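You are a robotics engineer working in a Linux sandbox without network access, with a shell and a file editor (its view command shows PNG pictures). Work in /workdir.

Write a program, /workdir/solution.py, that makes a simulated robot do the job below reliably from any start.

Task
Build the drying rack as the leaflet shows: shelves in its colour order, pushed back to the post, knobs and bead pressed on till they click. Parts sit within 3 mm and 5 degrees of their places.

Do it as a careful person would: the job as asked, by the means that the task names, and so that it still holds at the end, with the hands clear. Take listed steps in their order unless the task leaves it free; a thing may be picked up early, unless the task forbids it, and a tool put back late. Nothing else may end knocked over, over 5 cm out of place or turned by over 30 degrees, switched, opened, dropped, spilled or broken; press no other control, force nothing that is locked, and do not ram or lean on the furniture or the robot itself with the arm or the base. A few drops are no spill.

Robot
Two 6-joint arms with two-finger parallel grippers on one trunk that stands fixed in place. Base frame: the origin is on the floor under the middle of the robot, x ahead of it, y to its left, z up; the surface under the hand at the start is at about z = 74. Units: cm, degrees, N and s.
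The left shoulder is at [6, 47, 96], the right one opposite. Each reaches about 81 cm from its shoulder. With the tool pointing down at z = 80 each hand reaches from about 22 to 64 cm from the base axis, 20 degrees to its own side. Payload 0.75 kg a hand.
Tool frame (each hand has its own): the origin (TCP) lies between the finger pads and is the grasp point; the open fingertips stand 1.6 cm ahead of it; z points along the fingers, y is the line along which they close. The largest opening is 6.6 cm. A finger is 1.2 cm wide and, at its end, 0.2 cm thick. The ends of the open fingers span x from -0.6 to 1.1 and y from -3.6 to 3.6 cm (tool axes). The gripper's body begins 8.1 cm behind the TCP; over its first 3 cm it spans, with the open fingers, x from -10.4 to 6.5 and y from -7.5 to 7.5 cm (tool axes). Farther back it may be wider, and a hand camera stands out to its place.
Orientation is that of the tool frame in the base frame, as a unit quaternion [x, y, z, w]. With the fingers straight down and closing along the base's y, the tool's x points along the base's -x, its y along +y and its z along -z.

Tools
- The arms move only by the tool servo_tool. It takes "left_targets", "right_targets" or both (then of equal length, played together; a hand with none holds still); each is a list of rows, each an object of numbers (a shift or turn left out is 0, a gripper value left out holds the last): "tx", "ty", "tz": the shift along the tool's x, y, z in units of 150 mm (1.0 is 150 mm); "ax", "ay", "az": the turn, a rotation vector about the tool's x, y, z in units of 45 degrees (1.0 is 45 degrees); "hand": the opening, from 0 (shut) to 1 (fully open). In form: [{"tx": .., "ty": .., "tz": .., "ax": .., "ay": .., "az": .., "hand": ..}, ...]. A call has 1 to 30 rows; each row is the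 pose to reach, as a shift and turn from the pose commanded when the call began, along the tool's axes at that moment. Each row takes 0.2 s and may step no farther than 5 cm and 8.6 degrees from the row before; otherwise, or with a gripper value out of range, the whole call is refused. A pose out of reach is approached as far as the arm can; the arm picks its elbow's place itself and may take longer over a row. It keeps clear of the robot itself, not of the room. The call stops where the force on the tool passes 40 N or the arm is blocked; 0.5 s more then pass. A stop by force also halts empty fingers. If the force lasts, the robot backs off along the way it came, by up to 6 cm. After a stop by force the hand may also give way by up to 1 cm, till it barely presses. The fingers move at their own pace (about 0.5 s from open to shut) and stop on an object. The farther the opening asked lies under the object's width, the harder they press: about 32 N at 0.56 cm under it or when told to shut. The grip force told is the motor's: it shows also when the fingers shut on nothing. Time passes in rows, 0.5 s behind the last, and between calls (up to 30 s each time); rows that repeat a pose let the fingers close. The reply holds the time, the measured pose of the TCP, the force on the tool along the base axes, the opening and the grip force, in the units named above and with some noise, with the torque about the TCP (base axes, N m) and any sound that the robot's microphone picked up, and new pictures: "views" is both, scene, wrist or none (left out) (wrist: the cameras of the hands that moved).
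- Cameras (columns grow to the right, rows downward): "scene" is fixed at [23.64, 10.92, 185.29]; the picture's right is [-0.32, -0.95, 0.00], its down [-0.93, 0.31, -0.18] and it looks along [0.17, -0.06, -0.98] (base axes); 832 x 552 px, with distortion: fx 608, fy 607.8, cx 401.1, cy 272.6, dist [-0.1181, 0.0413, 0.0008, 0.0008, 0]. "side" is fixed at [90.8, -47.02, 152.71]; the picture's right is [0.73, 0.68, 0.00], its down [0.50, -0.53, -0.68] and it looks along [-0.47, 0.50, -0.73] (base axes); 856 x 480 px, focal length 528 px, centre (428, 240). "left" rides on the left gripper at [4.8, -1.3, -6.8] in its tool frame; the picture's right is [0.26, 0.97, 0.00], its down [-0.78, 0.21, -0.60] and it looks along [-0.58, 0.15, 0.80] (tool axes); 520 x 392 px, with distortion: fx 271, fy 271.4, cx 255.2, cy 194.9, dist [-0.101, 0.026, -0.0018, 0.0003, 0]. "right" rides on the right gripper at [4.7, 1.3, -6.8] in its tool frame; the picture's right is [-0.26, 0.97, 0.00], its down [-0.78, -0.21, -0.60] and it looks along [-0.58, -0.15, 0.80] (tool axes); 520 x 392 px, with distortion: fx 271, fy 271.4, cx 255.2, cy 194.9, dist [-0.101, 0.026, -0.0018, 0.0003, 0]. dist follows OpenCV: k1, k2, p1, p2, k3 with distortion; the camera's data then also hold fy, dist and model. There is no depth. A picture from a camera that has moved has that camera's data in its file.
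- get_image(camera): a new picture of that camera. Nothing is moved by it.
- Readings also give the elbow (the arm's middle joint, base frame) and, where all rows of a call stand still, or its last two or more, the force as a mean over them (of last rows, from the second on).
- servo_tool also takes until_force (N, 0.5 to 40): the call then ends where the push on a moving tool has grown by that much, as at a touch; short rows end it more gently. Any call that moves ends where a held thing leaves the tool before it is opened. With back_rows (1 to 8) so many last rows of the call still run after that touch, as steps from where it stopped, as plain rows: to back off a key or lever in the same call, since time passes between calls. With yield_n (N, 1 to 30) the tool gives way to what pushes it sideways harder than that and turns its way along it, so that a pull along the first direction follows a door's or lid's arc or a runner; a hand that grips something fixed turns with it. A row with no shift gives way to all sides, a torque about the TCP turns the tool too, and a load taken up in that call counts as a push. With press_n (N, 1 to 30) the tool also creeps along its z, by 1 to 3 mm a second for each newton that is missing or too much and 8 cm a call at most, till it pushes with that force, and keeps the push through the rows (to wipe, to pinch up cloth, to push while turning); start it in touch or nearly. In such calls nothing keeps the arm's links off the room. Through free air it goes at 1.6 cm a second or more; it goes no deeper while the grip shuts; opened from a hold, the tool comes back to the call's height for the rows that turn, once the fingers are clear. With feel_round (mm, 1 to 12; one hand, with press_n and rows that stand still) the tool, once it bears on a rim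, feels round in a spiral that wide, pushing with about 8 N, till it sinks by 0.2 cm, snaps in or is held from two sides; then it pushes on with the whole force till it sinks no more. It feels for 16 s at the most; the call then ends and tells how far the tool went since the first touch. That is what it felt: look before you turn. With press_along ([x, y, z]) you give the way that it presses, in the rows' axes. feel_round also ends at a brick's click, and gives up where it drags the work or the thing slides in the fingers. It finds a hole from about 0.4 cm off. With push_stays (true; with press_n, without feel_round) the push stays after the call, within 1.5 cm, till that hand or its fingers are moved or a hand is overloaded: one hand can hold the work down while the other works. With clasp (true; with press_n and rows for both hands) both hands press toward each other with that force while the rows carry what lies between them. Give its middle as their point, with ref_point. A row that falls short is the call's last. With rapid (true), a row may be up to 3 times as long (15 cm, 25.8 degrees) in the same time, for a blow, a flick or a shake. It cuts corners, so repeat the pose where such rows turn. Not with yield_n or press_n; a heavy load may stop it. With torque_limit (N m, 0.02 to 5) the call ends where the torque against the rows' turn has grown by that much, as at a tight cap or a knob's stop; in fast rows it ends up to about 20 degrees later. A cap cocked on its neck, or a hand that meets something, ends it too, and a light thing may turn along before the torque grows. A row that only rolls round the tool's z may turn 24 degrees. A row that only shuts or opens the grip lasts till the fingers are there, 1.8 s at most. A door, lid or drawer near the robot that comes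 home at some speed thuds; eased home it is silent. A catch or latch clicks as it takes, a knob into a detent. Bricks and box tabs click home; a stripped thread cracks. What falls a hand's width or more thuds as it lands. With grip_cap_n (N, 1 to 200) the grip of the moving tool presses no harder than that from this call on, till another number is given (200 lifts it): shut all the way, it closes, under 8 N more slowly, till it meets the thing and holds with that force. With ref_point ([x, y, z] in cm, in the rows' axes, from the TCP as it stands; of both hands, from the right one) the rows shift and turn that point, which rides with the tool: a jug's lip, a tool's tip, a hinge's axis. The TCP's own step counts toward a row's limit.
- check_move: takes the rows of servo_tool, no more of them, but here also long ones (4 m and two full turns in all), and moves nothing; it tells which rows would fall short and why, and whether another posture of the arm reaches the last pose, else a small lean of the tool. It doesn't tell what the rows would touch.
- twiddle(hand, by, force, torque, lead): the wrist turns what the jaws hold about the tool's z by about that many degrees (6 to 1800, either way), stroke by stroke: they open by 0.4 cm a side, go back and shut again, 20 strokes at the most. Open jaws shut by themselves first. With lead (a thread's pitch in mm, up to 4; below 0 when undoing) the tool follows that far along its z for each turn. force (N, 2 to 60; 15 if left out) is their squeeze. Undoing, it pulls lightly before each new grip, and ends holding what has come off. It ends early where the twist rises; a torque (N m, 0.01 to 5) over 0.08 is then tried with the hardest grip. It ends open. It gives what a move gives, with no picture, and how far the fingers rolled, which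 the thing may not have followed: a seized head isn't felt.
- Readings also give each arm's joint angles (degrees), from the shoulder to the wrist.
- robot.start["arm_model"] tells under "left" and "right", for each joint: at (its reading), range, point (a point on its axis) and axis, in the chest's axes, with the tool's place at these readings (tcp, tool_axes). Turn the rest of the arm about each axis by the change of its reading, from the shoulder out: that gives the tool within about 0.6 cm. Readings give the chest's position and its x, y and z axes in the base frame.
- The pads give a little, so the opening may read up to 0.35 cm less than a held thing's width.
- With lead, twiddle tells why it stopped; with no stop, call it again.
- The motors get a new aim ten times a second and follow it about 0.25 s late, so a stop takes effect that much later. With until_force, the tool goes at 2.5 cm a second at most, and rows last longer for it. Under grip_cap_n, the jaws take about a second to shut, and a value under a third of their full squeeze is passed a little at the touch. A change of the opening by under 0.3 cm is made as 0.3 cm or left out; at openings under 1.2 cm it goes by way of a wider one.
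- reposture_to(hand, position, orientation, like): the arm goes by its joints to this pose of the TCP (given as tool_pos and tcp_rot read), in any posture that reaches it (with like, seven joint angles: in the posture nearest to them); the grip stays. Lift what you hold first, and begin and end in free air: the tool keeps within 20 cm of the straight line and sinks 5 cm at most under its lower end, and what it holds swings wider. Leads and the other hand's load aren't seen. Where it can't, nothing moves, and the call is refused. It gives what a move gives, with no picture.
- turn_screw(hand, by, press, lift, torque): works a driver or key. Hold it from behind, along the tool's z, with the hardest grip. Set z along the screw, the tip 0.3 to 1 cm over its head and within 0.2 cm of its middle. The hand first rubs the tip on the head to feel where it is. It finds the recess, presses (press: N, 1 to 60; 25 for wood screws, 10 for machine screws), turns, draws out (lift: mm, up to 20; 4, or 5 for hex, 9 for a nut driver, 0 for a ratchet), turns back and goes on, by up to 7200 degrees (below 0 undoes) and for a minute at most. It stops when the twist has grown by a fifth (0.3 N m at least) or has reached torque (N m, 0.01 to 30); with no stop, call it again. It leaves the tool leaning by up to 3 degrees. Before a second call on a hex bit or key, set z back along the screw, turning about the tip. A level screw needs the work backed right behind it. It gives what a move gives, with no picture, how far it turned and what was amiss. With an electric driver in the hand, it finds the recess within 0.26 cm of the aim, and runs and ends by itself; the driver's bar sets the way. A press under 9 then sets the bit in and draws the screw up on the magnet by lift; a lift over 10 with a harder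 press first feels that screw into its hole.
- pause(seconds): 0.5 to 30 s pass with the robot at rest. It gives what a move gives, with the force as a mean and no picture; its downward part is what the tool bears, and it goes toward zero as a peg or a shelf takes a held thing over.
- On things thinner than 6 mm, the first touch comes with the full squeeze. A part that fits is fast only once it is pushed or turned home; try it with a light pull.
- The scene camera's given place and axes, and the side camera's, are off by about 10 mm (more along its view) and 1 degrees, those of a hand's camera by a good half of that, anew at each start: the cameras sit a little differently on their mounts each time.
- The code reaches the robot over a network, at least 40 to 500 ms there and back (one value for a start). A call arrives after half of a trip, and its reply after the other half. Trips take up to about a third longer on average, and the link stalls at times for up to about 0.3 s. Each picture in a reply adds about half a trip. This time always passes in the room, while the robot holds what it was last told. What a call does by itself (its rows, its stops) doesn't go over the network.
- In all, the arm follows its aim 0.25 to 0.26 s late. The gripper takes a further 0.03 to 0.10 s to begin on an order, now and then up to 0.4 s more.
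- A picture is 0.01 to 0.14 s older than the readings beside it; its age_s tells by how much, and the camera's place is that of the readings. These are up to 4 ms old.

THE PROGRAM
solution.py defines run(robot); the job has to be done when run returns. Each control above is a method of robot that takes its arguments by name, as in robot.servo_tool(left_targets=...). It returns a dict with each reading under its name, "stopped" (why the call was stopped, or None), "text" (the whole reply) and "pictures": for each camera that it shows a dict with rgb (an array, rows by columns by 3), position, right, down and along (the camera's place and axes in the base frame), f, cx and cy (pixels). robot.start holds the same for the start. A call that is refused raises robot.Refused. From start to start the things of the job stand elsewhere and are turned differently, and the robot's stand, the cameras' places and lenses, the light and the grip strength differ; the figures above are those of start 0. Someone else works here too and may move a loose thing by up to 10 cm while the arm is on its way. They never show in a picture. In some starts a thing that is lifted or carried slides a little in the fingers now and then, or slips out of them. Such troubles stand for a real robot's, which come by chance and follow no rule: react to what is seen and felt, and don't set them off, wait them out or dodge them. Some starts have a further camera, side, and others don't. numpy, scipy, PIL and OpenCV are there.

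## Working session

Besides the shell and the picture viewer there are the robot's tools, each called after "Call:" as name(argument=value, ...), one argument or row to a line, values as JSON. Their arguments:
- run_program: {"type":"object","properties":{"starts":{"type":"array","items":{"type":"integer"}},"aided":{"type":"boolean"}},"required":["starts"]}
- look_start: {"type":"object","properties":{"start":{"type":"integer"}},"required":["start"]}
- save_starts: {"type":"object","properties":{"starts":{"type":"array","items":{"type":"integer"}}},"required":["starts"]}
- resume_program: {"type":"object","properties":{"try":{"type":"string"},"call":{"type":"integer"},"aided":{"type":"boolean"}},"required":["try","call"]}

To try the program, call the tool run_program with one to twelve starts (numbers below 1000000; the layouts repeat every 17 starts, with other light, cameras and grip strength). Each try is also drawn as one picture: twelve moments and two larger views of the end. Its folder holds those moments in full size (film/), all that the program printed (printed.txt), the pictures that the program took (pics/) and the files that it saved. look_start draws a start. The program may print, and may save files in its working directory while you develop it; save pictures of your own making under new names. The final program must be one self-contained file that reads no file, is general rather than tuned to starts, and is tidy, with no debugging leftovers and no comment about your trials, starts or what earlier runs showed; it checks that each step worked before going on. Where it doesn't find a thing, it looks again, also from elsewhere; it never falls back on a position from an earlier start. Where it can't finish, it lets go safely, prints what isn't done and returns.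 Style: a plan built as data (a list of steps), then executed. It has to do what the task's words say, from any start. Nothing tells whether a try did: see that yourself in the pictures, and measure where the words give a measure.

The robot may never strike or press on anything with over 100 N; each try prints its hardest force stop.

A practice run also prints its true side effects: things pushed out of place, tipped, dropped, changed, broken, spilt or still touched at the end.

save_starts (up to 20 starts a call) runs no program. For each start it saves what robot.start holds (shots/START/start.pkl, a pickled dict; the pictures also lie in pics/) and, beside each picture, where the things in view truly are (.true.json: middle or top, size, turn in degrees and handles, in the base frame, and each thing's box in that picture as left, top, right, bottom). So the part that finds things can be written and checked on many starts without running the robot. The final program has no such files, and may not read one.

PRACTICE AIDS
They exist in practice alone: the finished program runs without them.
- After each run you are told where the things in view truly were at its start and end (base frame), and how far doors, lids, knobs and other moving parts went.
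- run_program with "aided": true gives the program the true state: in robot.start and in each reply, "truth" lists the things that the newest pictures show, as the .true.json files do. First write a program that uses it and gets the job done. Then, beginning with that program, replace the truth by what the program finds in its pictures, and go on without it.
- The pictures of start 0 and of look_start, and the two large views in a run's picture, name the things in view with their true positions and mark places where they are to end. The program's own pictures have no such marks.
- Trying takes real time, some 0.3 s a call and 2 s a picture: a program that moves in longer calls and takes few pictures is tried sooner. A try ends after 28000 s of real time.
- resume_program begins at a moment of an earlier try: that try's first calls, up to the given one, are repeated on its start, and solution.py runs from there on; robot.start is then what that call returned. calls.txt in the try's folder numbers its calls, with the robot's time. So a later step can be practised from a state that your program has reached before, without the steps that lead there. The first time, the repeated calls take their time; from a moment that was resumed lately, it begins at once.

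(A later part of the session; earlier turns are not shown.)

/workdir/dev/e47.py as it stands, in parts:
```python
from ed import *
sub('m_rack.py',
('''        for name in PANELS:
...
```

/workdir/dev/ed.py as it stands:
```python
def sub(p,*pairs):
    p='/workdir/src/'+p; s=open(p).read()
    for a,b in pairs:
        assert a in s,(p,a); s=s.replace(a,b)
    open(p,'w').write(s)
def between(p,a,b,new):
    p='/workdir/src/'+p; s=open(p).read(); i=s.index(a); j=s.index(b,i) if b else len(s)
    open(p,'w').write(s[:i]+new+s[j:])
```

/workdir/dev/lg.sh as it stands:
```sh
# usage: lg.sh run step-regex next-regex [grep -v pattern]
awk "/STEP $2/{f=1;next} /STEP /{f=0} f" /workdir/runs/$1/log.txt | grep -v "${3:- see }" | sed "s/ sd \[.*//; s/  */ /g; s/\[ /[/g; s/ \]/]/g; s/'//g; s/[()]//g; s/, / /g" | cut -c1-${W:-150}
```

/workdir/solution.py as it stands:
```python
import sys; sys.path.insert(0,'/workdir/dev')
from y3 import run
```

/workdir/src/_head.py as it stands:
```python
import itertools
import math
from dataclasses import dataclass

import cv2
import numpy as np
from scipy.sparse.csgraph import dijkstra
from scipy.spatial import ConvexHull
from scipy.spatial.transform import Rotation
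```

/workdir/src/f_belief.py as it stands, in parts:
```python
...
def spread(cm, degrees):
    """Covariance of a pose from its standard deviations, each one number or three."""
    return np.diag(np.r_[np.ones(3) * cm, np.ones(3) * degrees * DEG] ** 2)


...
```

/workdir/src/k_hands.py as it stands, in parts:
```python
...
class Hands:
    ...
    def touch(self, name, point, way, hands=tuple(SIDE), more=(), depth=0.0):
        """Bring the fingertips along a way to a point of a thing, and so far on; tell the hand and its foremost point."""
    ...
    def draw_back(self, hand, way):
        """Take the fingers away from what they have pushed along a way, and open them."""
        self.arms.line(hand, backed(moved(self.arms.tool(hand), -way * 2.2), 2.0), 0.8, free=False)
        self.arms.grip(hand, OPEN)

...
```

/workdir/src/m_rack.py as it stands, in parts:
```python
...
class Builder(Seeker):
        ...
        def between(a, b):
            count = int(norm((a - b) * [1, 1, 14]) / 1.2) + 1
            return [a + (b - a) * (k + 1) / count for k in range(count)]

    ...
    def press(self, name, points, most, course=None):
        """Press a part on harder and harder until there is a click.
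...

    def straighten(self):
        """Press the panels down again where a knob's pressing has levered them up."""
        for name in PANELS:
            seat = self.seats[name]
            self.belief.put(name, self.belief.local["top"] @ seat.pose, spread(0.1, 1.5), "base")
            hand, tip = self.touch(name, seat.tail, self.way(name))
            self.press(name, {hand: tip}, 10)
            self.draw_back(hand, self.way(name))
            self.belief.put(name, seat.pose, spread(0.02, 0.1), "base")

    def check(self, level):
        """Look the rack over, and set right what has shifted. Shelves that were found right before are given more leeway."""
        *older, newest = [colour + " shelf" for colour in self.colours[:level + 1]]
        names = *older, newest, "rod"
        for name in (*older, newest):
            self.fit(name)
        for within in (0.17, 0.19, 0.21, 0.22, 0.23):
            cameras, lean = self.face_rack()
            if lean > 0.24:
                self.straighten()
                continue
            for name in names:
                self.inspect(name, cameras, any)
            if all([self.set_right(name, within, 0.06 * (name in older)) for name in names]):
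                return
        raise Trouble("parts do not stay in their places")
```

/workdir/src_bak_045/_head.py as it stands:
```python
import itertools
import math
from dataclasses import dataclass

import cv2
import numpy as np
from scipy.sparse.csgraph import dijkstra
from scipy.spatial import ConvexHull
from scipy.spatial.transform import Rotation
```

Call:
resume_program(
  try="045_start114",
  call=537,
)

```text
start 114: the program ran to its end; ended at 775 s after 43 calls; force stops 0; side effects: none; picture: runs/046_start114/film.png
truly, at the start (base frame, cm): rack base middle [55.7, -1.0, 75.0], turned -92.0 degrees; side panel middle [54.2, 38.0, 85.4], turned -88.0 degrees; side panel middle [53.3, -44.5, 85.4], turned 90.0 degrees; stop post middle [51.4, 14.4, 82.1], turned -88.0 degrees; yoke middle [56.0, -30.4, 76.0], turned -90.0 degrees; handle rod middle [57.7, 22.9, 76.1], turned 2.0 degrees; slatted shelf middle [38.0, 18.2, 75.5], turned -88.0 degrees; slatted shelf middle [36.5, -39.8, 75.5], turned -90.0 degrees; slatted shelf middle [38.4, 36.3, 75.5], turned -148.0 degrees; slatted shelf middle [34.9, -20.5, 75.5], turned 1.0 degrees; end bead middle [49.3, -20.9, 75.7], turned -180.0 degrees; shelf knob middle [59.1, 11.2, 75.5], turned -125.0 degrees; shelf knob middle [43.8, -21.2, 75.5], turned -125.0 degrees; shelf knob middle [75.3, 36.1, 74.9], turned -13.0 degrees; shelf knob middle [49.4, -39.6, 75.5], turned 121.0 degrees; rack board middle [44.6, 25.7, 75.1], turned -88.0 degrees
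truly, at the end (base frame, cm): rack base middle [45.5, -0.5, 75.0], turned -89.0 degrees; side panel middle [44.5, 5.2, 85.1], turned -89.0 degrees; side panel middle [44.8, -6.1, 85.1], turned 91.0 degrees; stop post middle [51.1, -0.4, 81.7], turned -130.0 degrees; yoke middle [44.6, -0.5, 91.4], turned -89.0 degrees; handle rod middle [44.6, -0.3, 94.1], turned 1.0 degrees; slatted shelf middle [42.5, -0.5, 78.1], turned -90.0 degrees; slatted shelf middle [42.3, -0.5, 81.6], turned -90.0 degrees; slatted shelf middle [38.5, 36.3, 75.5], turned -149.0 degrees; slatted shelf middle [34.9, -20.5, 75.5], turned 0.0 degrees; end bead middle [44.8, -8.5, 94.1], turned 1.0 degrees; shelf knob middle [36.0, -0.5, 79.0], turned -55.0 degrees; shelf knob middle [35.7, -0.5, 82.5], turned 69.0 degrees; shelf knob middle [75.3, 36.1, 74.9], turned -13.0 degrees; shelf knob middle [49.5, -39.6, 75.5], turned 121.0 degrees; rack board middle [44.7, 25.7, 75.1], turned -89.0 degrees
```

```bash
cd /workdir; W=135 bash dev/lg.sh 046_start114 check2 XXX | head -70
```

```text
 539 724.7 see left foot sup 0.70 n 165 far 30 sur 5 [0.07 0.24 0.45 -0.08 -0.37 -0.06]
 539 724.7 see left top sup 0.57 n 358 far 24 sur 6 [-0.12 0.16 -0.14 -1.62 -0.43 1.96]
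 541 729.0 see right foot sup 0.58 n 161 far 30 sur 5 [0. 0.03 0.16 -0.33 0.02 0.2]
 541 729.0 see right top sup 0.66 n 414 far 25 sur 2 [-0.02 0.04 -0.02 0.01 -0.24 -0.38]
 541 729.0 note lean 0.83
 543 731.1 see left left panel sup 0.66 n 218 far 13 sur 1 [0.01 0.07 0.13 -0.27 -0.15 0.03]
 548 737.1 miss poke [0.01 -0.11 0.15]
 549 738.5 press 2 sunk 0.02 left [-0.  -0.  -0.02 -0.17 -0.08 -0.07] [1.5 -1.7 9.0]
 550 739.9 press 4 sunk 0.02 left [0.  -0.05 -0.  -0.38 -0.25 -0.12] [4.8 -4.0 12.0]
 551 741.3 press 6 sunk 0.01 left [-0.03 0.03 0.01 -0.02 -0.28 0.03] [6.3 -5.4 14.2]
 552 742.7 press 8 sunk 0.02 left [-0.03 0.03 -0.01 -0.34 -0.23 0.16] [3.3 -4.1 14.5]
 553 744.1 press 10 sunk 0.02 left [-0.04 0.04 -0.  -0.14 -0.5  0.02] [4.2 -3.4 16.3]
 558 751.3 see right right panel sup 0.71 n 202 far 14 sur 7 [-0.01 -0.25 0.06 1.7 0.4 2.6]
 562 756.8 miss poke [-0.14 0.07 -0.13]
 563 758.2 press 2 sunk 0.46 right [-0.09 -0.16 -0.45 -0.39 0.25 -0.13] [2.4 2.1 4.7]
 564 759.6 press 4 sunk 0.95 right [0.07 -0.05 -0.49 0.38 -0.51 -0.51] [2.7 1.9 7.1]
 565 761.0 press 6 sunk 0.96 right [0.06 0.06 -0.03 0.99 -0.88 -0.09] [1.8 2.0 12.2]
 566 762.4 press 8 sunk 1.01 right [0.03 -0.03 -0.06 0.78 -0.71 -0.57] [2.1 1.2 14.2]
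 567 763.7 press 10 sunk 1.00 right [0.03 -0.1  0.01 0.45 -0.94 -0.43] [5.1 3.2 18.4]
 572 771.0 see left foot sup 0.70 n 174 far 30 sur 4 [0.03 0.02 0.16 -0.25 0.01 -0.3]
 572 771.0 see left top sup 0.60 n 442 far 25 sur 1 [0.05 -0.03 -0.03 0.3 0.03 0.11]
 574 773.2 see right foot sup 0.57 n 146 far 30 sur 6 [0.05 0.03 0.15 -0.37 0.07 0.12]
 574 773.2 see right top sup 0.63 n 412 far 26 sur 1 [-0.05 0.01 -0.03 0.21 -0.22 -0.06]
 574 773.2 note lean -0.08
 575 773.2 see left base sup 0.60 n 426 far 26 sur 1 [0.04 0. 0.04 0.17 0.03 -0.02]
 575 773.2 see left blue shelf sup 0.49 n 147 far 29 sur 0 [0.01 0.01 0. 0.18 -0.11 0.13]
 576 773.2 see right base sup 0.61 n 400 far 26 sur 2 [-0.03 -0.02 0.04 0.17 -0.1 0.08]
 576 773.2 see right blue shelf sup 0.51 n 150 far 29 sur 10 [-0.06 0.01 -0.03 1.31 -0.39 -0.59]
 576 773.2 seat blue shelf [0.02 0.09 -0.06 -0.17 -0.59 -1.06]
 577 773.2 see left base sup 0.60 n 424 far 26 sur 0 [0.02 0. 0.02 0.02 0.05 0.04]
 577 773.2 see left green shelf sup 0.62 n 360 far 29 sur 5 [0.11 -0.08 0.01 0.7 1.1 -0.72]
 578 773.2 see right base sup 0.62 n 400 far 26 sur 0 [-0.01 -0.01 0.02 0.04 -0.12 -0.]
 578 773.2 see right green shelf sup 0.57 n 331 far 29 sur 2 [-0.04 -0.05 -0. 0.43 -0.42 0.45]
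 578 773.2 seat green shelf [0.01 -0.18 -0.07 -0.02 0.2 -0.91]
 579 773.2 see left yoke sup 0.74 n 177 far 24 sur 0 [-0.01 -0. -0.03 -0.17 -0.17 0.24]
 579 773.2 see left rod sup 0.59 n 106 far 23 sur 1 [0.08 0.02 -0.11 -0.06 0.24 -0.]
 580 773.2 see right yoke sup 0.78 n 142 far 24 sur 0 [0.02 0.01 -0.02 -0.04 0.01 -0.14]
 580 773.2 see right rod sup 0.90 n 86 far 23 sur 0 [-0.02 0.02 -0.01 -0.02 -0.32 -0.01]
 580 773.2 seat rod [-0.18 -0.03 -0.07 0.34 0.12 0.]
```

```bash
cd /workdir/dev; cat > e48.py <<'E'
from ed import *
between('m_rack.py','    def straighten(self):','    def check(self, level):','''    def straighten(self):
        """Press the rack's top down again, by the yoke, where a knob's pressing has levered it up."""
        seat, way = self.seats["yoke"], self.way("yoke")
        self.belief.put("yoke", self.belief.local["top"] @ seat.pose, spread(0.1, 1), "base")
        try:
            hand, tip = self.touch("yoke", (0, -1.7, PLATE), way)
            self.press("yoke", {hand: tip}, 14)
            self.draw_back(hand, way)
        finally:
            self.belief.put("yoke", seat.pose, spread(0.05, 0.2), "base")

''')
E
python e48.py
```

```text
(no output)
```

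Call:
resume_program(
  try="045_start114",
  call=537,
)

```text
start 114: the program ran to its end; ended at 793 s after 60 calls; force stops 0; side effects: none; picture: runs/047_start114/film.png
truly, at the start (base frame, cm): rack base middle [55.7, -1.0, 75.0], turned -92.0 degrees; side panel middle [54.2, 38.0, 85.4], turned -88.0 degrees; side panel middle [53.3, -44.5, 85.4], turned 90.0 degrees; stop post middle [51.4, 14.4, 82.1], turned -88.0 degrees; yoke middle [56.0, -30.4, 76.0], turned -90.0 degrees; handle rod middle [57.7, 22.9, 76.1], turned 2.0 degrees; slatted shelf middle [38.0, 18.2, 75.5], turned -88.0 degrees; slatted shelf middle [36.5, -39.8, 75.5], turned -90.0 degrees; slatted shelf middle [38.4, 36.3, 75.5], turned -148.0 degrees; slatted shelf middle [34.9, -20.5, 75.5], turned 1.0 degrees; end bead middle [49.3, -20.9, 75.7], turned -180.0 degrees; shelf knob middle [59.1, 11.2, 75.5], turned -125.0 degrees; shelf knob middle [43.8, -21.2, 75.5], turned -125.0 degrees; shelf knob middle [75.3, 36.1, 74.9], turned -13.0 degrees; shelf knob middle [49.4, -39.6, 75.5], turned 121.0 degrees; rack board middle [44.6, 25.7, 75.1], turned -88.0 degrees
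truly, at the end (base frame, cm): rack base middle [45.5, -0.5, 75.0], turned -89.0 degrees; side panel middle [44.6, 5.2, 85.1], turned -89.0 degrees; side panel middle [44.8, -6.2, 85.1], turned 91.0 degrees; stop post middle [51.2, -0.4, 81.7], turned -130.0 degrees; yoke middle [44.7, -0.5, 91.5], turned -89.0 degrees; handle rod middle [44.7, -0.4, 94.1], turned 1.0 degrees; slatted shelf middle [42.5, -0.5, 78.1], turned -90.0 degrees; slatted shelf middle [42.4, -0.5, 81.6], turned -90.0 degrees; slatted shelf middle [38.5, 36.3, 75.5], turned -149.0 degrees; slatted shelf middle [34.9, -20.5, 75.5], turned 0.0 degrees; end bead middle [44.9, -8.6, 94.1], turned 1.0 degrees; shelf knob middle [36.0, -0.5, 79.0], turned -56.0 degrees; shelf knob middle [35.9, -0.5, 82.5], turned 69.0 degrees; shelf knob middle [75.3, 36.1, 74.9], turned -13.0 degrees; shelf knob middle [49.5, -39.6, 75.5], turned 121.0 degrees; rack board middle [44.7, 25.7, 75.1], turned -89.0 degrees
```

```bash
cd /workdir; W=135 bash dev/lg.sh 047_start114 check2 | head -70
```

```text
 541 729.0 note lean 0.85
 548 737.9 miss poke [-0.02 0.13 -0.01]
 549 739.3 press 2 sunk 0.12 right [-0.11 0.  -0.12 -0.22 -0.  0.17] [2.3 3.2 6.9]
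 550 740.7 press 4 sunk 0.13 right [-0.08 0.11 -0.02 0.59 -0.03 -0.14] [1.2 2.7 10.7]
 551 742.0 press 6 sunk 0.15 right [-0.1  -0.01 -0.02 0.22 -0.11 -0.13] [-3.2 -2.0 11.0]
 552 743.4 press 8 sunk 0.15 right [-0.08 0.03 -0.  0.39 -0.19 -0.06] [1.1 2.5 15.3]
 553 744.8 press 10 sunk 0.17 right [-0.07 0.01 -0.02 0.44 -0.29 -0.09] [-1.6 2.7 16.0]
 554 746.2 press 12 sunk 0.17 right [-0.05 -0.01 -0.  0.39 -0.49 -0.46] [3.9 5.9 20.8]
 555 747.6 press 14 sunk 0.17 right [-0.05 0.  -0.01 0.74 -0.83 -0.12] [2.6 6.9 21.9]
 562 757.6 note lean -0.10
 564 757.6 seat blue shelf [0.02 0.06 -0.07 -0.13 -0.34 -1.25]
 566 757.6 seat green shelf [0. -0.23 -0.06 0.11 0.28 -1.07]
 568 757.6 seat rod [-0.25 -0.02 -0.07 0.35 0.06 0.07]
 575 768.9 miss poke [0.12 -0.01 0.02]
 578 772.0 seat green shelf [0.01 -0.04 -0.05 -0.12 0.2 -1.01]
 584 782.5 miss poke [0. -0.06 0.06]
 587 785.7 seat rod [-0.03 -0.01 -0.04 0.44 0.64 0.11]
 591 791.6 note lean -0.07
 593 791.6 seat blue shelf [0.02 0.04 -0.08 -0.14 -0.36 -1.31]
 595 791.6 seat green shelf [0.01 -0.05 -0.1 -0.18 0.2 -1.06]
 597 791.6 seat rod [-0.05 -0.03 -0.07 0.34 0.21 0.]
```

```bash
cd /workdir/dev; python - <<'E'
from ed import *
sub('m_rack.py',('self.press("yoke", {hand: tip}, 14)','self.press("yoke", {hand: tip}, 10)'))
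E
sed -n 85,178p ../src/e_parts.py; cat ../src/c_hand.py
```

```text
def post_kind():
    r, length = POST
    pinches = [g for deep, cost in ((2.4, 0.0), (1.2, 0.5))
               for g in grips((0, 0, length - deep), EX, -EZ, 2 * r, range(0, 57, 8), cost)]
    return Kind(Shape([drum(r, 0, length, bevel=0.1)]), Boxes.of((-r, r, -r, r, 0, length)), pinches, SPINS,
                [shift(z=r) @ LYING])


def yoke_kind():
    a, b, h = SLOT_X - 0.5, SLOT_X + 0.5, PLATE
    spans = [(-8, 8, -2.6, -1.64, -h, h), (-8, 8, 1.64, 2.6, -h, h), (-a, a, -1.64, 1.64, -h, h),
             (b, 8, -1.64, 1.64, -h, h), (-8, -b, -1.64, 1.64, -h, h)]
    pinches = [g for x in (0, 4) for deep, cost in ((0.25, 0.0), (-0.14, 0.8))
               for g in grips((x, 0, -h - deep), EY, -EZ, 5.2, range(-40, 41, 10), cost + 0.2 * x)]
    return Kind(Shape([box(*s) for s in spans]), Boxes.of((-8, 8, -2.6, 2.6, -h, h)), pinches,
                [np.eye(4), turn(EZ, np.pi), UPSIDE_DOWN, turn(EY, np.pi)], [shift(z=h)])


def rod_kind():
    """The rod lies along z, with the underside of its head at the origin."""
    shape = Shape([drum(1.095, -ROD_HEAD, 0, bevel=0.2), drum(0.495, 0, ROD_LENGTH - ROD_TIP),
                   drum(0.376, ROD_LENGTH - ROD_TIP, ROD_LENGTH, bevel=0.1)])
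    boxes = Boxes.of((-1, 1, -1, 1, -ROD_HEAD, 0), (-0.47, 0.47, -0.47, 0.47, 0, ROD_LENGTH))
    return Kind(shape, boxes, grips((0, -0.7, -0.85), EX, -EY, 2.11, range(-50, 11, 10), flips=(1,)), SPINS,
                [shift(z=1.1) @ turn(EX, 92.5 * DEG)])


def shelf_kind():
    w, l, h = 5.555, SHELF_HALF, SHELF_HIGH
    inner = l - 0.94
    back = Solid([(a * (w - dx), l - dy, z) for a in (-1, 1) for z in (0, h)
                  for dx, dy in ((0, 0.94), (0, 0.475), (0.41, 0))])
    outline = [(1.69, -l)] + [(0.94 + 0.75 * math.cos(a), TONGUE_END + 0.75 - 0.75 * math.sin(a))
                              for a in np.arange(4) * np.pi / 6]
    solids = [box(-w, w, -l, -inner, 0, h), back, box(-w, 0.97 - w, -inner, inner, 0, h),
              box(w - 0.97, w, -inner, inner, 0, h), drum(0.39, h, PEG_TOP, 0, PEG_Y),
              Solid([(a * x, y, z) for x, y in outline for a in (-1, 1) for z in (0, h)])]
    solids += [box(k * 1.71 - 0.54, k * 1.71 + 0.54, -inner, inner, 0, 0.33) for k in range(-2, 3)]
    boxes = Boxes.of((-w, w, -l, l, 0, h), (-1.69, 1.69, TONGUE_END, -l, 0, h),
                     (-0.39, 0.39, PEG_Y - 0.39, PEG_Y + 0.39, h, PEG_TOP))
    pinches = [g for y, cost in ((-8.8, 0.0), (-7.5, 0.1))
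               for g in grips((0, y, 0.12), EX, -EZ, 3.38, (-16, -8, 0, 4, 8, 12, 16, 24, 32), cost)]
    return Kind(Shape(solids), boxes, pinches)


def knob_kind():
    """The knob stands along z with its hole below."""
    r, h = KNOB
    pinches = (grips((0, 0, 0.4 - h), EX, -EZ, 2 * r, (0, 10, 20, 30, 40, 48))
               + grips((0, 0, h - 0.4), EX, EZ, 2 * r, (40, 50)))
    return Kind(Shape([drum(r, -h, h, bevel=0.2)]), Boxes.of((-r, r, -r, r, -h, h)), pinches, SPINS,
                [shift(z=h), shift(z=r) @ LYING, shift(z=h) @ UPSIDE_DOWN])


def bead_kind():
    """The bead's hole opens toward -z."""
    r, h = BEAD
    return Kind(Shape([drum(r, -h, h, bevel=0.2)], rims=[((0, 0, -h), EZ, 0.5)]), Boxes.of((-r, r, -r, r, -h, h)),
                grips((0, -0.42, 0.1), EX, -EY, 2 * r, (-45, 0, 20, 30, 38, 45)), SPINS,
                [shift(z=r) @ LYING, shift(z=h), shift(z=h) @ UPSIDE_DOWN])


def board_kind(side):
    """A board that the kit is laid out on, with the holders of its parts."""
    (w, l), x = BOARD_HALF, -12.5 * side
    span = (-w, w, -l, l, 0, BOARD)
    holders = [(x - 1.6, x + 1.6, 5.2, 14.8, 0, 2.2)] + {
        1: [(10, 13, 5, 8, 0, 2.0), (-0.5, 0.5, 11.3, 14.9, 0, 2.0), (6.5, 7.5, 11.3, 14.9, 0, 2.0)],
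        -1: [(-5.2, -4.2, 10.4, 15.2, 0, 1.5), (0.2, 1.2, 10.4, 15.2, 0, 1.5), (-12.4, -10.6, 4.8, 7.4, 0, 0.95)]}[side]
    return Kind(Shape([box(*span)]), Boxes.of(span, *holders))


def leaflet_kind():
    """The leaflet leans on its stand, with the middle of its lower edge over the origin."""
    corners = apply(LEANING, [(-21, 0, 0), (21, 0, 0), (21, 29.7, 0), (-21, 29.7, 0)])
    shape = Shape([], lines=zip(corners, np.roll(corners, 1, 0)), blank=[Solid([*corners, *corners + EY * 0.2])])
    return Kind(shape, Boxes.join([Boxes.of((-21, 21, 0, 29.7, -3, 0), margin=1.0).at(LEANING), Boxes.of((-21, 21, 9, 20, 0, 16))]))


TINTS = {"blue": (-0.35, 0.44), "green": (-0.55, -0.5), "yellow": (0.2, -0.95), "red": (0.97, -0.08), "bead": (0.29, 0.56),
         "base": (0.28, -0.37), "rod": (0.28, -0.37), "post": (0.24, -0.35), "panel": (0.2, -0.33), "yoke": (0.03, -0.05),
         "board": (-0.03, -0.06), "table": (0.16, -0.29)}
COLOURS = ("blue", "green", "yellow", "red")
COLOURED = [colour + sort for colour in COLOURS for sort in (" shelf", " knob")]
BOARDS = ("left board", "right board")
HOLDERS = {"left panel": ("left board", shift(-12.5, 10, BOARD + TENON)), "post": ("left board", shift(11.5, 6.5, BOARD)),
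           "rod": ("left board", frame((-3.32, 13.1, 2.1), EX, EZ)), "right panel": ("right board", shift(12.5, 10, BOARD + TENON)),
           "yoke": ("right board", shift(-2, 12.8, 2.03)), "bead": ("right board", frame((-11.5, 6.1, 1.7), EX, EZ))}
SOCKETS = {"left panel": TENON, "right panel": TENON, "post": 1.4}
SHELF_KIND, KNOB_KIND = shelf_kind(), knob_kind()
KINDS = {"base": base_kind(), "left panel": panel_kind(1), "right panel": panel_kind(-1), "post": post_kind(),
         "yoke": yoke_kind(), "rod": rod_kind(), "bead": bead_kind(),
         "left board": board_kind(1), "right board": board_kind(-1), "leaflet": leaflet_kind(),
         **{c + " shelf": SHELF_KIND for c in COLOURS}, **{c + " knob": KNOB_KIND for c in COLOURS}}
# ---------------------------------------------------------------- the hand

OPEN = 6.6
TIP = 1.6
CAMERA_MOUNT = {
    "left": pose([4.77, -1.27, -6.85], rot(np.array([-31.0, -23.97, 72.43]) * DEG)),
    "right": pose([4.79, 1.18, -6.88], rot(np.array([-25.55, -33.43, 100.75]) * DEG)),
}


def finger_point(way, back, edge, outer=0):
    """A point of a shut finger, so far back from its tip, on its -x (0) or +x (1) edge."""
    x = (-0.11 - 0.365 * back, 0.87 + 0.198 * back)[edge]
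    return x, way * (0.102 * back + outer * (0.2 + 0.336 * back)), TIP - back


def finger_shape(way):
    wedge = Solid([finger_point(way, b, e, o) for b in (0, 8) for e in (0, 1) for o in (0, 1)], True)
    knuckle = Solid([(x, way * y, z) for x, z in ((1.6, -2.7), (2.3, -3.3), (2.65, -4.2), (2.65, -7), (0, -7))
                     for y in (0.6, 3.0)], True)
    shape = Shape([], lines=[(finger_point(way, 0.15, 0), finger_point(way, 5, 0)),
                             (finger_point(way, 0.15, 1, 1), finger_point(way, 3, 1, 1))]
                  + [(finger_point(way, 0, 0), finger_point(way, 0, 1))] * 2, blank=[wedge, knuckle])
    return shape


FINGERS = {way: finger_shape(way) for way in (-1, 1)}


def finger_screens(mount, opening):
    """The fingers as they stand before a hand's camera."""
    return [(FINGERS[way], inv(mount) @ shift(y=way * opening / 2), 0.12) for way in (-1, 1)]


def finger_boxes(opening):
    spans = []
    for near, far in ((0, 0.4), (0.4, 0.9), (0.9, 1.6), (1.6, 2.6), (2.6, 3.8), (3.8, 5.0), (5.0, 7.0), (7.0, 8.8)):
        low, high = {7.0: (-2.8, 2.8), 8.8: (-2.2, 2.0)}.get(far, [finger_point(1, far, edge)[0] for edge in (0, 1)])
        inner, outer = finger_point(1, near, 0)[1], min(finger_point(1, far, 0, 1)[1], 2.9)
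        spans += [(low, high, way * (opening / 2 + inner), way * (opening / 2 + outer), TIP - far, TIP - near)
                  for way in (-1, 1)]
    return Boxes.of(*spans)


HAND_BODY = Boxes.join([
    Boxes.of((-2.1, 1.6, -7.6, 7.6, -9.7, -7.0), (1.6, 6.5, -2.4, 2.4, -9.0, -6.6), (-4.2, 1.6, -2.6, 2.6, -13.3, -8.0),
             (-7.5, -4.0, -2.2, 2.2, -13.3, -11.2), (-3.8, 3.8, -3.8, 3.8, -22.5, -13.0), margin=0.4),
    Boxes.of((-2.2, 2.2, -2.2, 2.2, -1.2, 1.2), margin=0.4).at(shift(-8.8, 0, -11.2) @ turn(EY, 25 * DEG))])


def link_boxes(hand, postures):
    """The upper arm and the forearm in each of the postures."""
    _, points, directions = chain(hand, np.array(postures))
    along, across = unit(points[:, 2:4] - points[:, 1:3]), directions[:, 1:3]
    axes = np.stack([np.cross(across, along), across, along], -1).reshape(-1, 3, 3)
    halves = np.tile([[4.5, 4.5, 18.5], [3.2, 3.5, 17.5]], (len(postures), 1))
    return Boxes((points[:, 2:4] + points[:, 1:3]).reshape(-1, 3) / 2, axes, halves, np.ones(len(axes)))
```

```bash
cd /workdir; ls; ls src dev; wc -l src/*; cat dev/mk.py; cat dev/build.py
```

```text
dev
pics
runs
shots
sol_041.py
solution.py
src
src_bak1
src_bak2
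src_bak3
src_bak4
src_bak_033
src_bak_034
src_bak_036
src_bak_039
src_bak_040
src_bak_041
src_bak_044
src_bak_045
start0
v
dev:
__pycache__
_b.py
armerr.pkl
ba.pkl
ba.py
ba2.py
ba3.pkl
ba3.py
build.py
cad.py
cams.pkl
cols.pkl
det.py
devrun.py
e.py
e1.py
e2.py
e3.py
e44.py
e45.py
e46.py
e47.py
e48.py
ed.py
fake.py
fing.pkl
fing.py
fk.sh
leads.py
lg.sh
lib.py
mk.py
mont.py
p1.py
p2.py
p3.py
p4.py
p5.py
p6.py
p7.py
rp.py
s1.py
s2.py
s3.py
summ.py
sup.py
t1.py
t10.py
t11.py
t12.py
t13.py
t13b.py
t14.py
t15.py
t16.py
t17.py
t18.py
t19.py
t2.py
t20.py
t21.py
t22.py
t23.py
t24.py
t25.py
t26.py
t27.py
t28.py
t3.py
t30.py
t31.py
t32.py
t33.py
t34.py
t35.py
t36.py
t37.py
t38.py
t39.py
t4.py
t40.py
t41.py
t42.py
t5.py
t50.py
t51.py
t52.py
t53.py
t6.py
t60.py
t61.py
t62.py
t63.py
t64.py
t65.py
t66.py
t67.py
t68.py
t69.py
t7.py
t70.py
t71.py
t72.py
t73.py
t74.py
t75.py
t76.py
t77.py
t78.py
t79.py
t8.py
t80.py
t81.py
t82.py
t9.py
t90.py
t91.py
t92.py
t93.py
u1.py
u2.py
u3.py
x10.py
x11.py
x12.py
x13.py
x2.py
x20.py
x3.py
x4.py
x5.py
x6.py
x7.py
x8.py
x9.py
xbot.py
y1.py
y2.py
y3.py

src:
_head.py
a_geom.py
b_shape.py
c_hand.py
d_view.py
e_parts.py
f_belief.py
g_space.py
h_arms.py
i_eyes.py
j_find.py
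k_hands.py
l_seek.py
m_rack.py
n_job.py
     9 src/_head.py
   180 src/a_geom.py
   220 src/b_shape.py
    57 src/c_hand.py
   241 src/d_view.py
   178 src/e_parts.py
   161 src/f_belief.py
   125 src/g_space.py
   225 src/h_arms.py
   137 src/i_eyes.py
   160 src/j_find.py
   438 src/k_hands.py
   240 src/l_seek.py
   820 src/m_rack.py
   116 src/n_job.py
  3307 total
"""Join the sources and the logging harness into one file."""
import glob,re,ast,sys
parts=[open('/workdir/src/_head.py').read()]+[open(f).read() for f in sorted(glob.glob('/workdir/src/[a-y]_*.py'))]
s="import sys,types,os,pickle,traceback\n__name__='lib'; lib=sys.modules['lib']=types.ModuleType('lib')\n"+'\n\n\n'.join(p.strip('\n') for p in parts)+'\n'
d=open('/workdir/dev/devrun.py').read()
cut=lambda a,b:d[d.index(a):d.index(b)]
s+='\nnp.set_printoptions(precision=2,suppress=True,linewidth=200)\nlib.__dict__.update(globals())\n'+cut('class Counted','lib.trace=trace')+cut('def save(','def load(')+cut('def finish','def find_ck')
s+='def run(robot):\n    steps(Worker(begin(robot)),PLAN%s)\n'%(sys.argv[1] if len(sys.argv)>1 else '')
ast.parse(s); open('/workdir/solution.py','w').write(s); print(len(s.split('\n')),'lines')
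"""Join the sources into one file, without the tracing."""
import glob,re,ast,sys
parts=[open('/workdir/src/_head.py').read()]+[open(f).read() for f in sorted(glob.glob('/workdir/src/[a-y]_*.py'))]
s='\n\n\n'.join(p.strip('\n') for p in parts)+'\n'
s=s.replace('\n\n\ndef trace(*what):\n    pass','')
s=''.join(l for l in s.splitlines(True) if not re.match(r'\s*trace\(',l))
assert 'trace' not in s, [l for l in s.split('\n') if 'trace' in l]
ast.parse(s); open(sys.argv[1] if len(sys.argv)>1 else '/workdir/solution.py','w').write(s); print(len(s.split('\n')),'lines')
```

```bash
cd /workdir; cp -r src src_bak_048; cd dev; python mk.py; cd ..; cat src/_head.py src/n_job.py
```

```text
3400 lines
import itertools
import math
from dataclasses import dataclass

import cv2
import numpy as np
from scipy.sparse.csgraph import dijkstra
from scipy.spatial import ConvexHull
from scipy.spatial.transform import Rotation
# ------------------------------------------------------------------- the job

ATTEMPTS = 10


class Worker(Builder):
    """Carries out steps, and after a trouble gets to where the step can be tried again."""

    def perform(self, step):
        """Try a step until it is done; the last trouble is returned if it cannot be."""
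        trouble, self.latest = None, None
        for attempt in range(ATTEMPTS):
            try:
                if trouble:
                    self.recover(trouble, attempt)
                step.action(self, *step.arguments)
                return None
            except Trouble as new:
                trouble = new
                print("%s: %s" % (step.text, trouble))
                trace("trouble", trouble)
        return trouble

    def recover(self, trouble, attempt):
        """Free the hands, and find again what has fallen or been moved. Every third time, start with a new hold."""
        if isinstance(trouble, Missing):
            self.lost.add(trouble.name)
        if self.latest and attempt > 1:
            self.failed.append(self.latest)
        if attempt > 2:
            self.clutter = Boxes.of()
        for hand in self.free_hands(np.zeros(3)):
            self.venture(self.retreat, hand)
        for hold in list(self.holds.values()):
            self.rescue(hold, hold.name not in SOCKETS and (attempt % 3 == 0 or bool(self.lost - {"base"})))
        if self.lost:
            self.lost.update(self.review())
        for name in sorted(self.lost, key=lambda name: (name not in BOARDS, name != "base")):
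            self.find(name)
            self.lost.remove(name)

    def retreat(self, hand):
        """Draw an empty hand back from whatever it is close to."""
        if self.space(hand, self.arms.opening[hand]).room([self.arms.posture(hand)])[0] < 1.0:
            self.arms.grip(hand, self.arms.opening[hand] + 0.6)
            self.arms.line(hand, backed(self.arms.tool(hand), HOVER * 0.75), 1.0, free=False)
        self.arms.grip(hand, OPEN)

    def rescue(self, hold, put_down):
        """See what has become of a held thing, draw it out of its seat, and put it down if that is wanted."""
        name, hand, belief = hold.name, hold.hand, self.belief
        if name in self.clicked:
            return self.leave(hold, [hand], True)
        gone = self.arms.grip(hand, 0) < min(0.5, hold.grip.width - 0.4)
        if gone or name == "base":
            inside = self.engaged and self.short(hold) < self.seats[name].gates[0].short
            self.engaged = None
            self.let_go(hold, self.seats[name].parent if inside else None)
            self.arms.grip(hand, OPEN)
            self.lost.add(name)
            return
        if self.engaged:
            self.engaged = None
            self.draw_out(hold)
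        belief.loosen(name, self.eyes.in_fingers(name, SLIPPED * 2))
        if not self.eyes.look(hand, name) or put_down:
            self.put_aside(hold)

    @staticmethod
    def venture(action, *arguments):
        """Do something that can be done without."""
        try:
            action(*arguments)
        except Trouble as trouble:
            print("while getting clear: %s" % trouble)

    def give_up(self):
        """Let go safely, and take the hands away."""
        for hold in list(self.holds.values()):
            self.venture(self.rescue, hold, True)
        for hand in self.free_hands(np.zeros(3)):
            self.venture(self.retreat, hand)
            self.venture(self.rest, hand, ASIDE)


@dataclass
class Step:
    text: str
    action: object
    arguments: tuple = ()


PLAN = [
    Step("look over the table", Worker.survey),
    Step("read the leaflet", Worker.take_order),
    Step("set the base straight", Worker.square_base),
    *[Step("fit the " + name, Worker.fit, (name,)) for name in (*PANELS, "post")],
    Step("push the base back", Worker.push_base),
    *[Step("fit the " + name, Worker.fit, (name,)) for name in ("yoke", "rod")],
    Step("press the bead on", Worker.fit_bead),
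    Step("make room for the shelves", Worker.push_base),
    *[step for level in range(len(RAILS)) for step in (Step("slide shelf %d in" % (level + 1), Worker.fit_shelf, (level,)),
                                                       Step("press knob %d on" % (level + 1), Worker.fit_knob, (level,)),
                                                       Step("check the rack up to shelf %d" % (level + 1), Worker.check, (level,)))],
    Step("take the hands away", Worker.stand_aside),
]


def run(robot):
    worker = Worker(robot)
    for number, step in enumerate(PLAN):
        if worker.perform(step):
            worker.give_up()
            print("Not done: " + "; ".join(left.text for left in PLAN[number:]))
            return
    print("The rack is built.")
```

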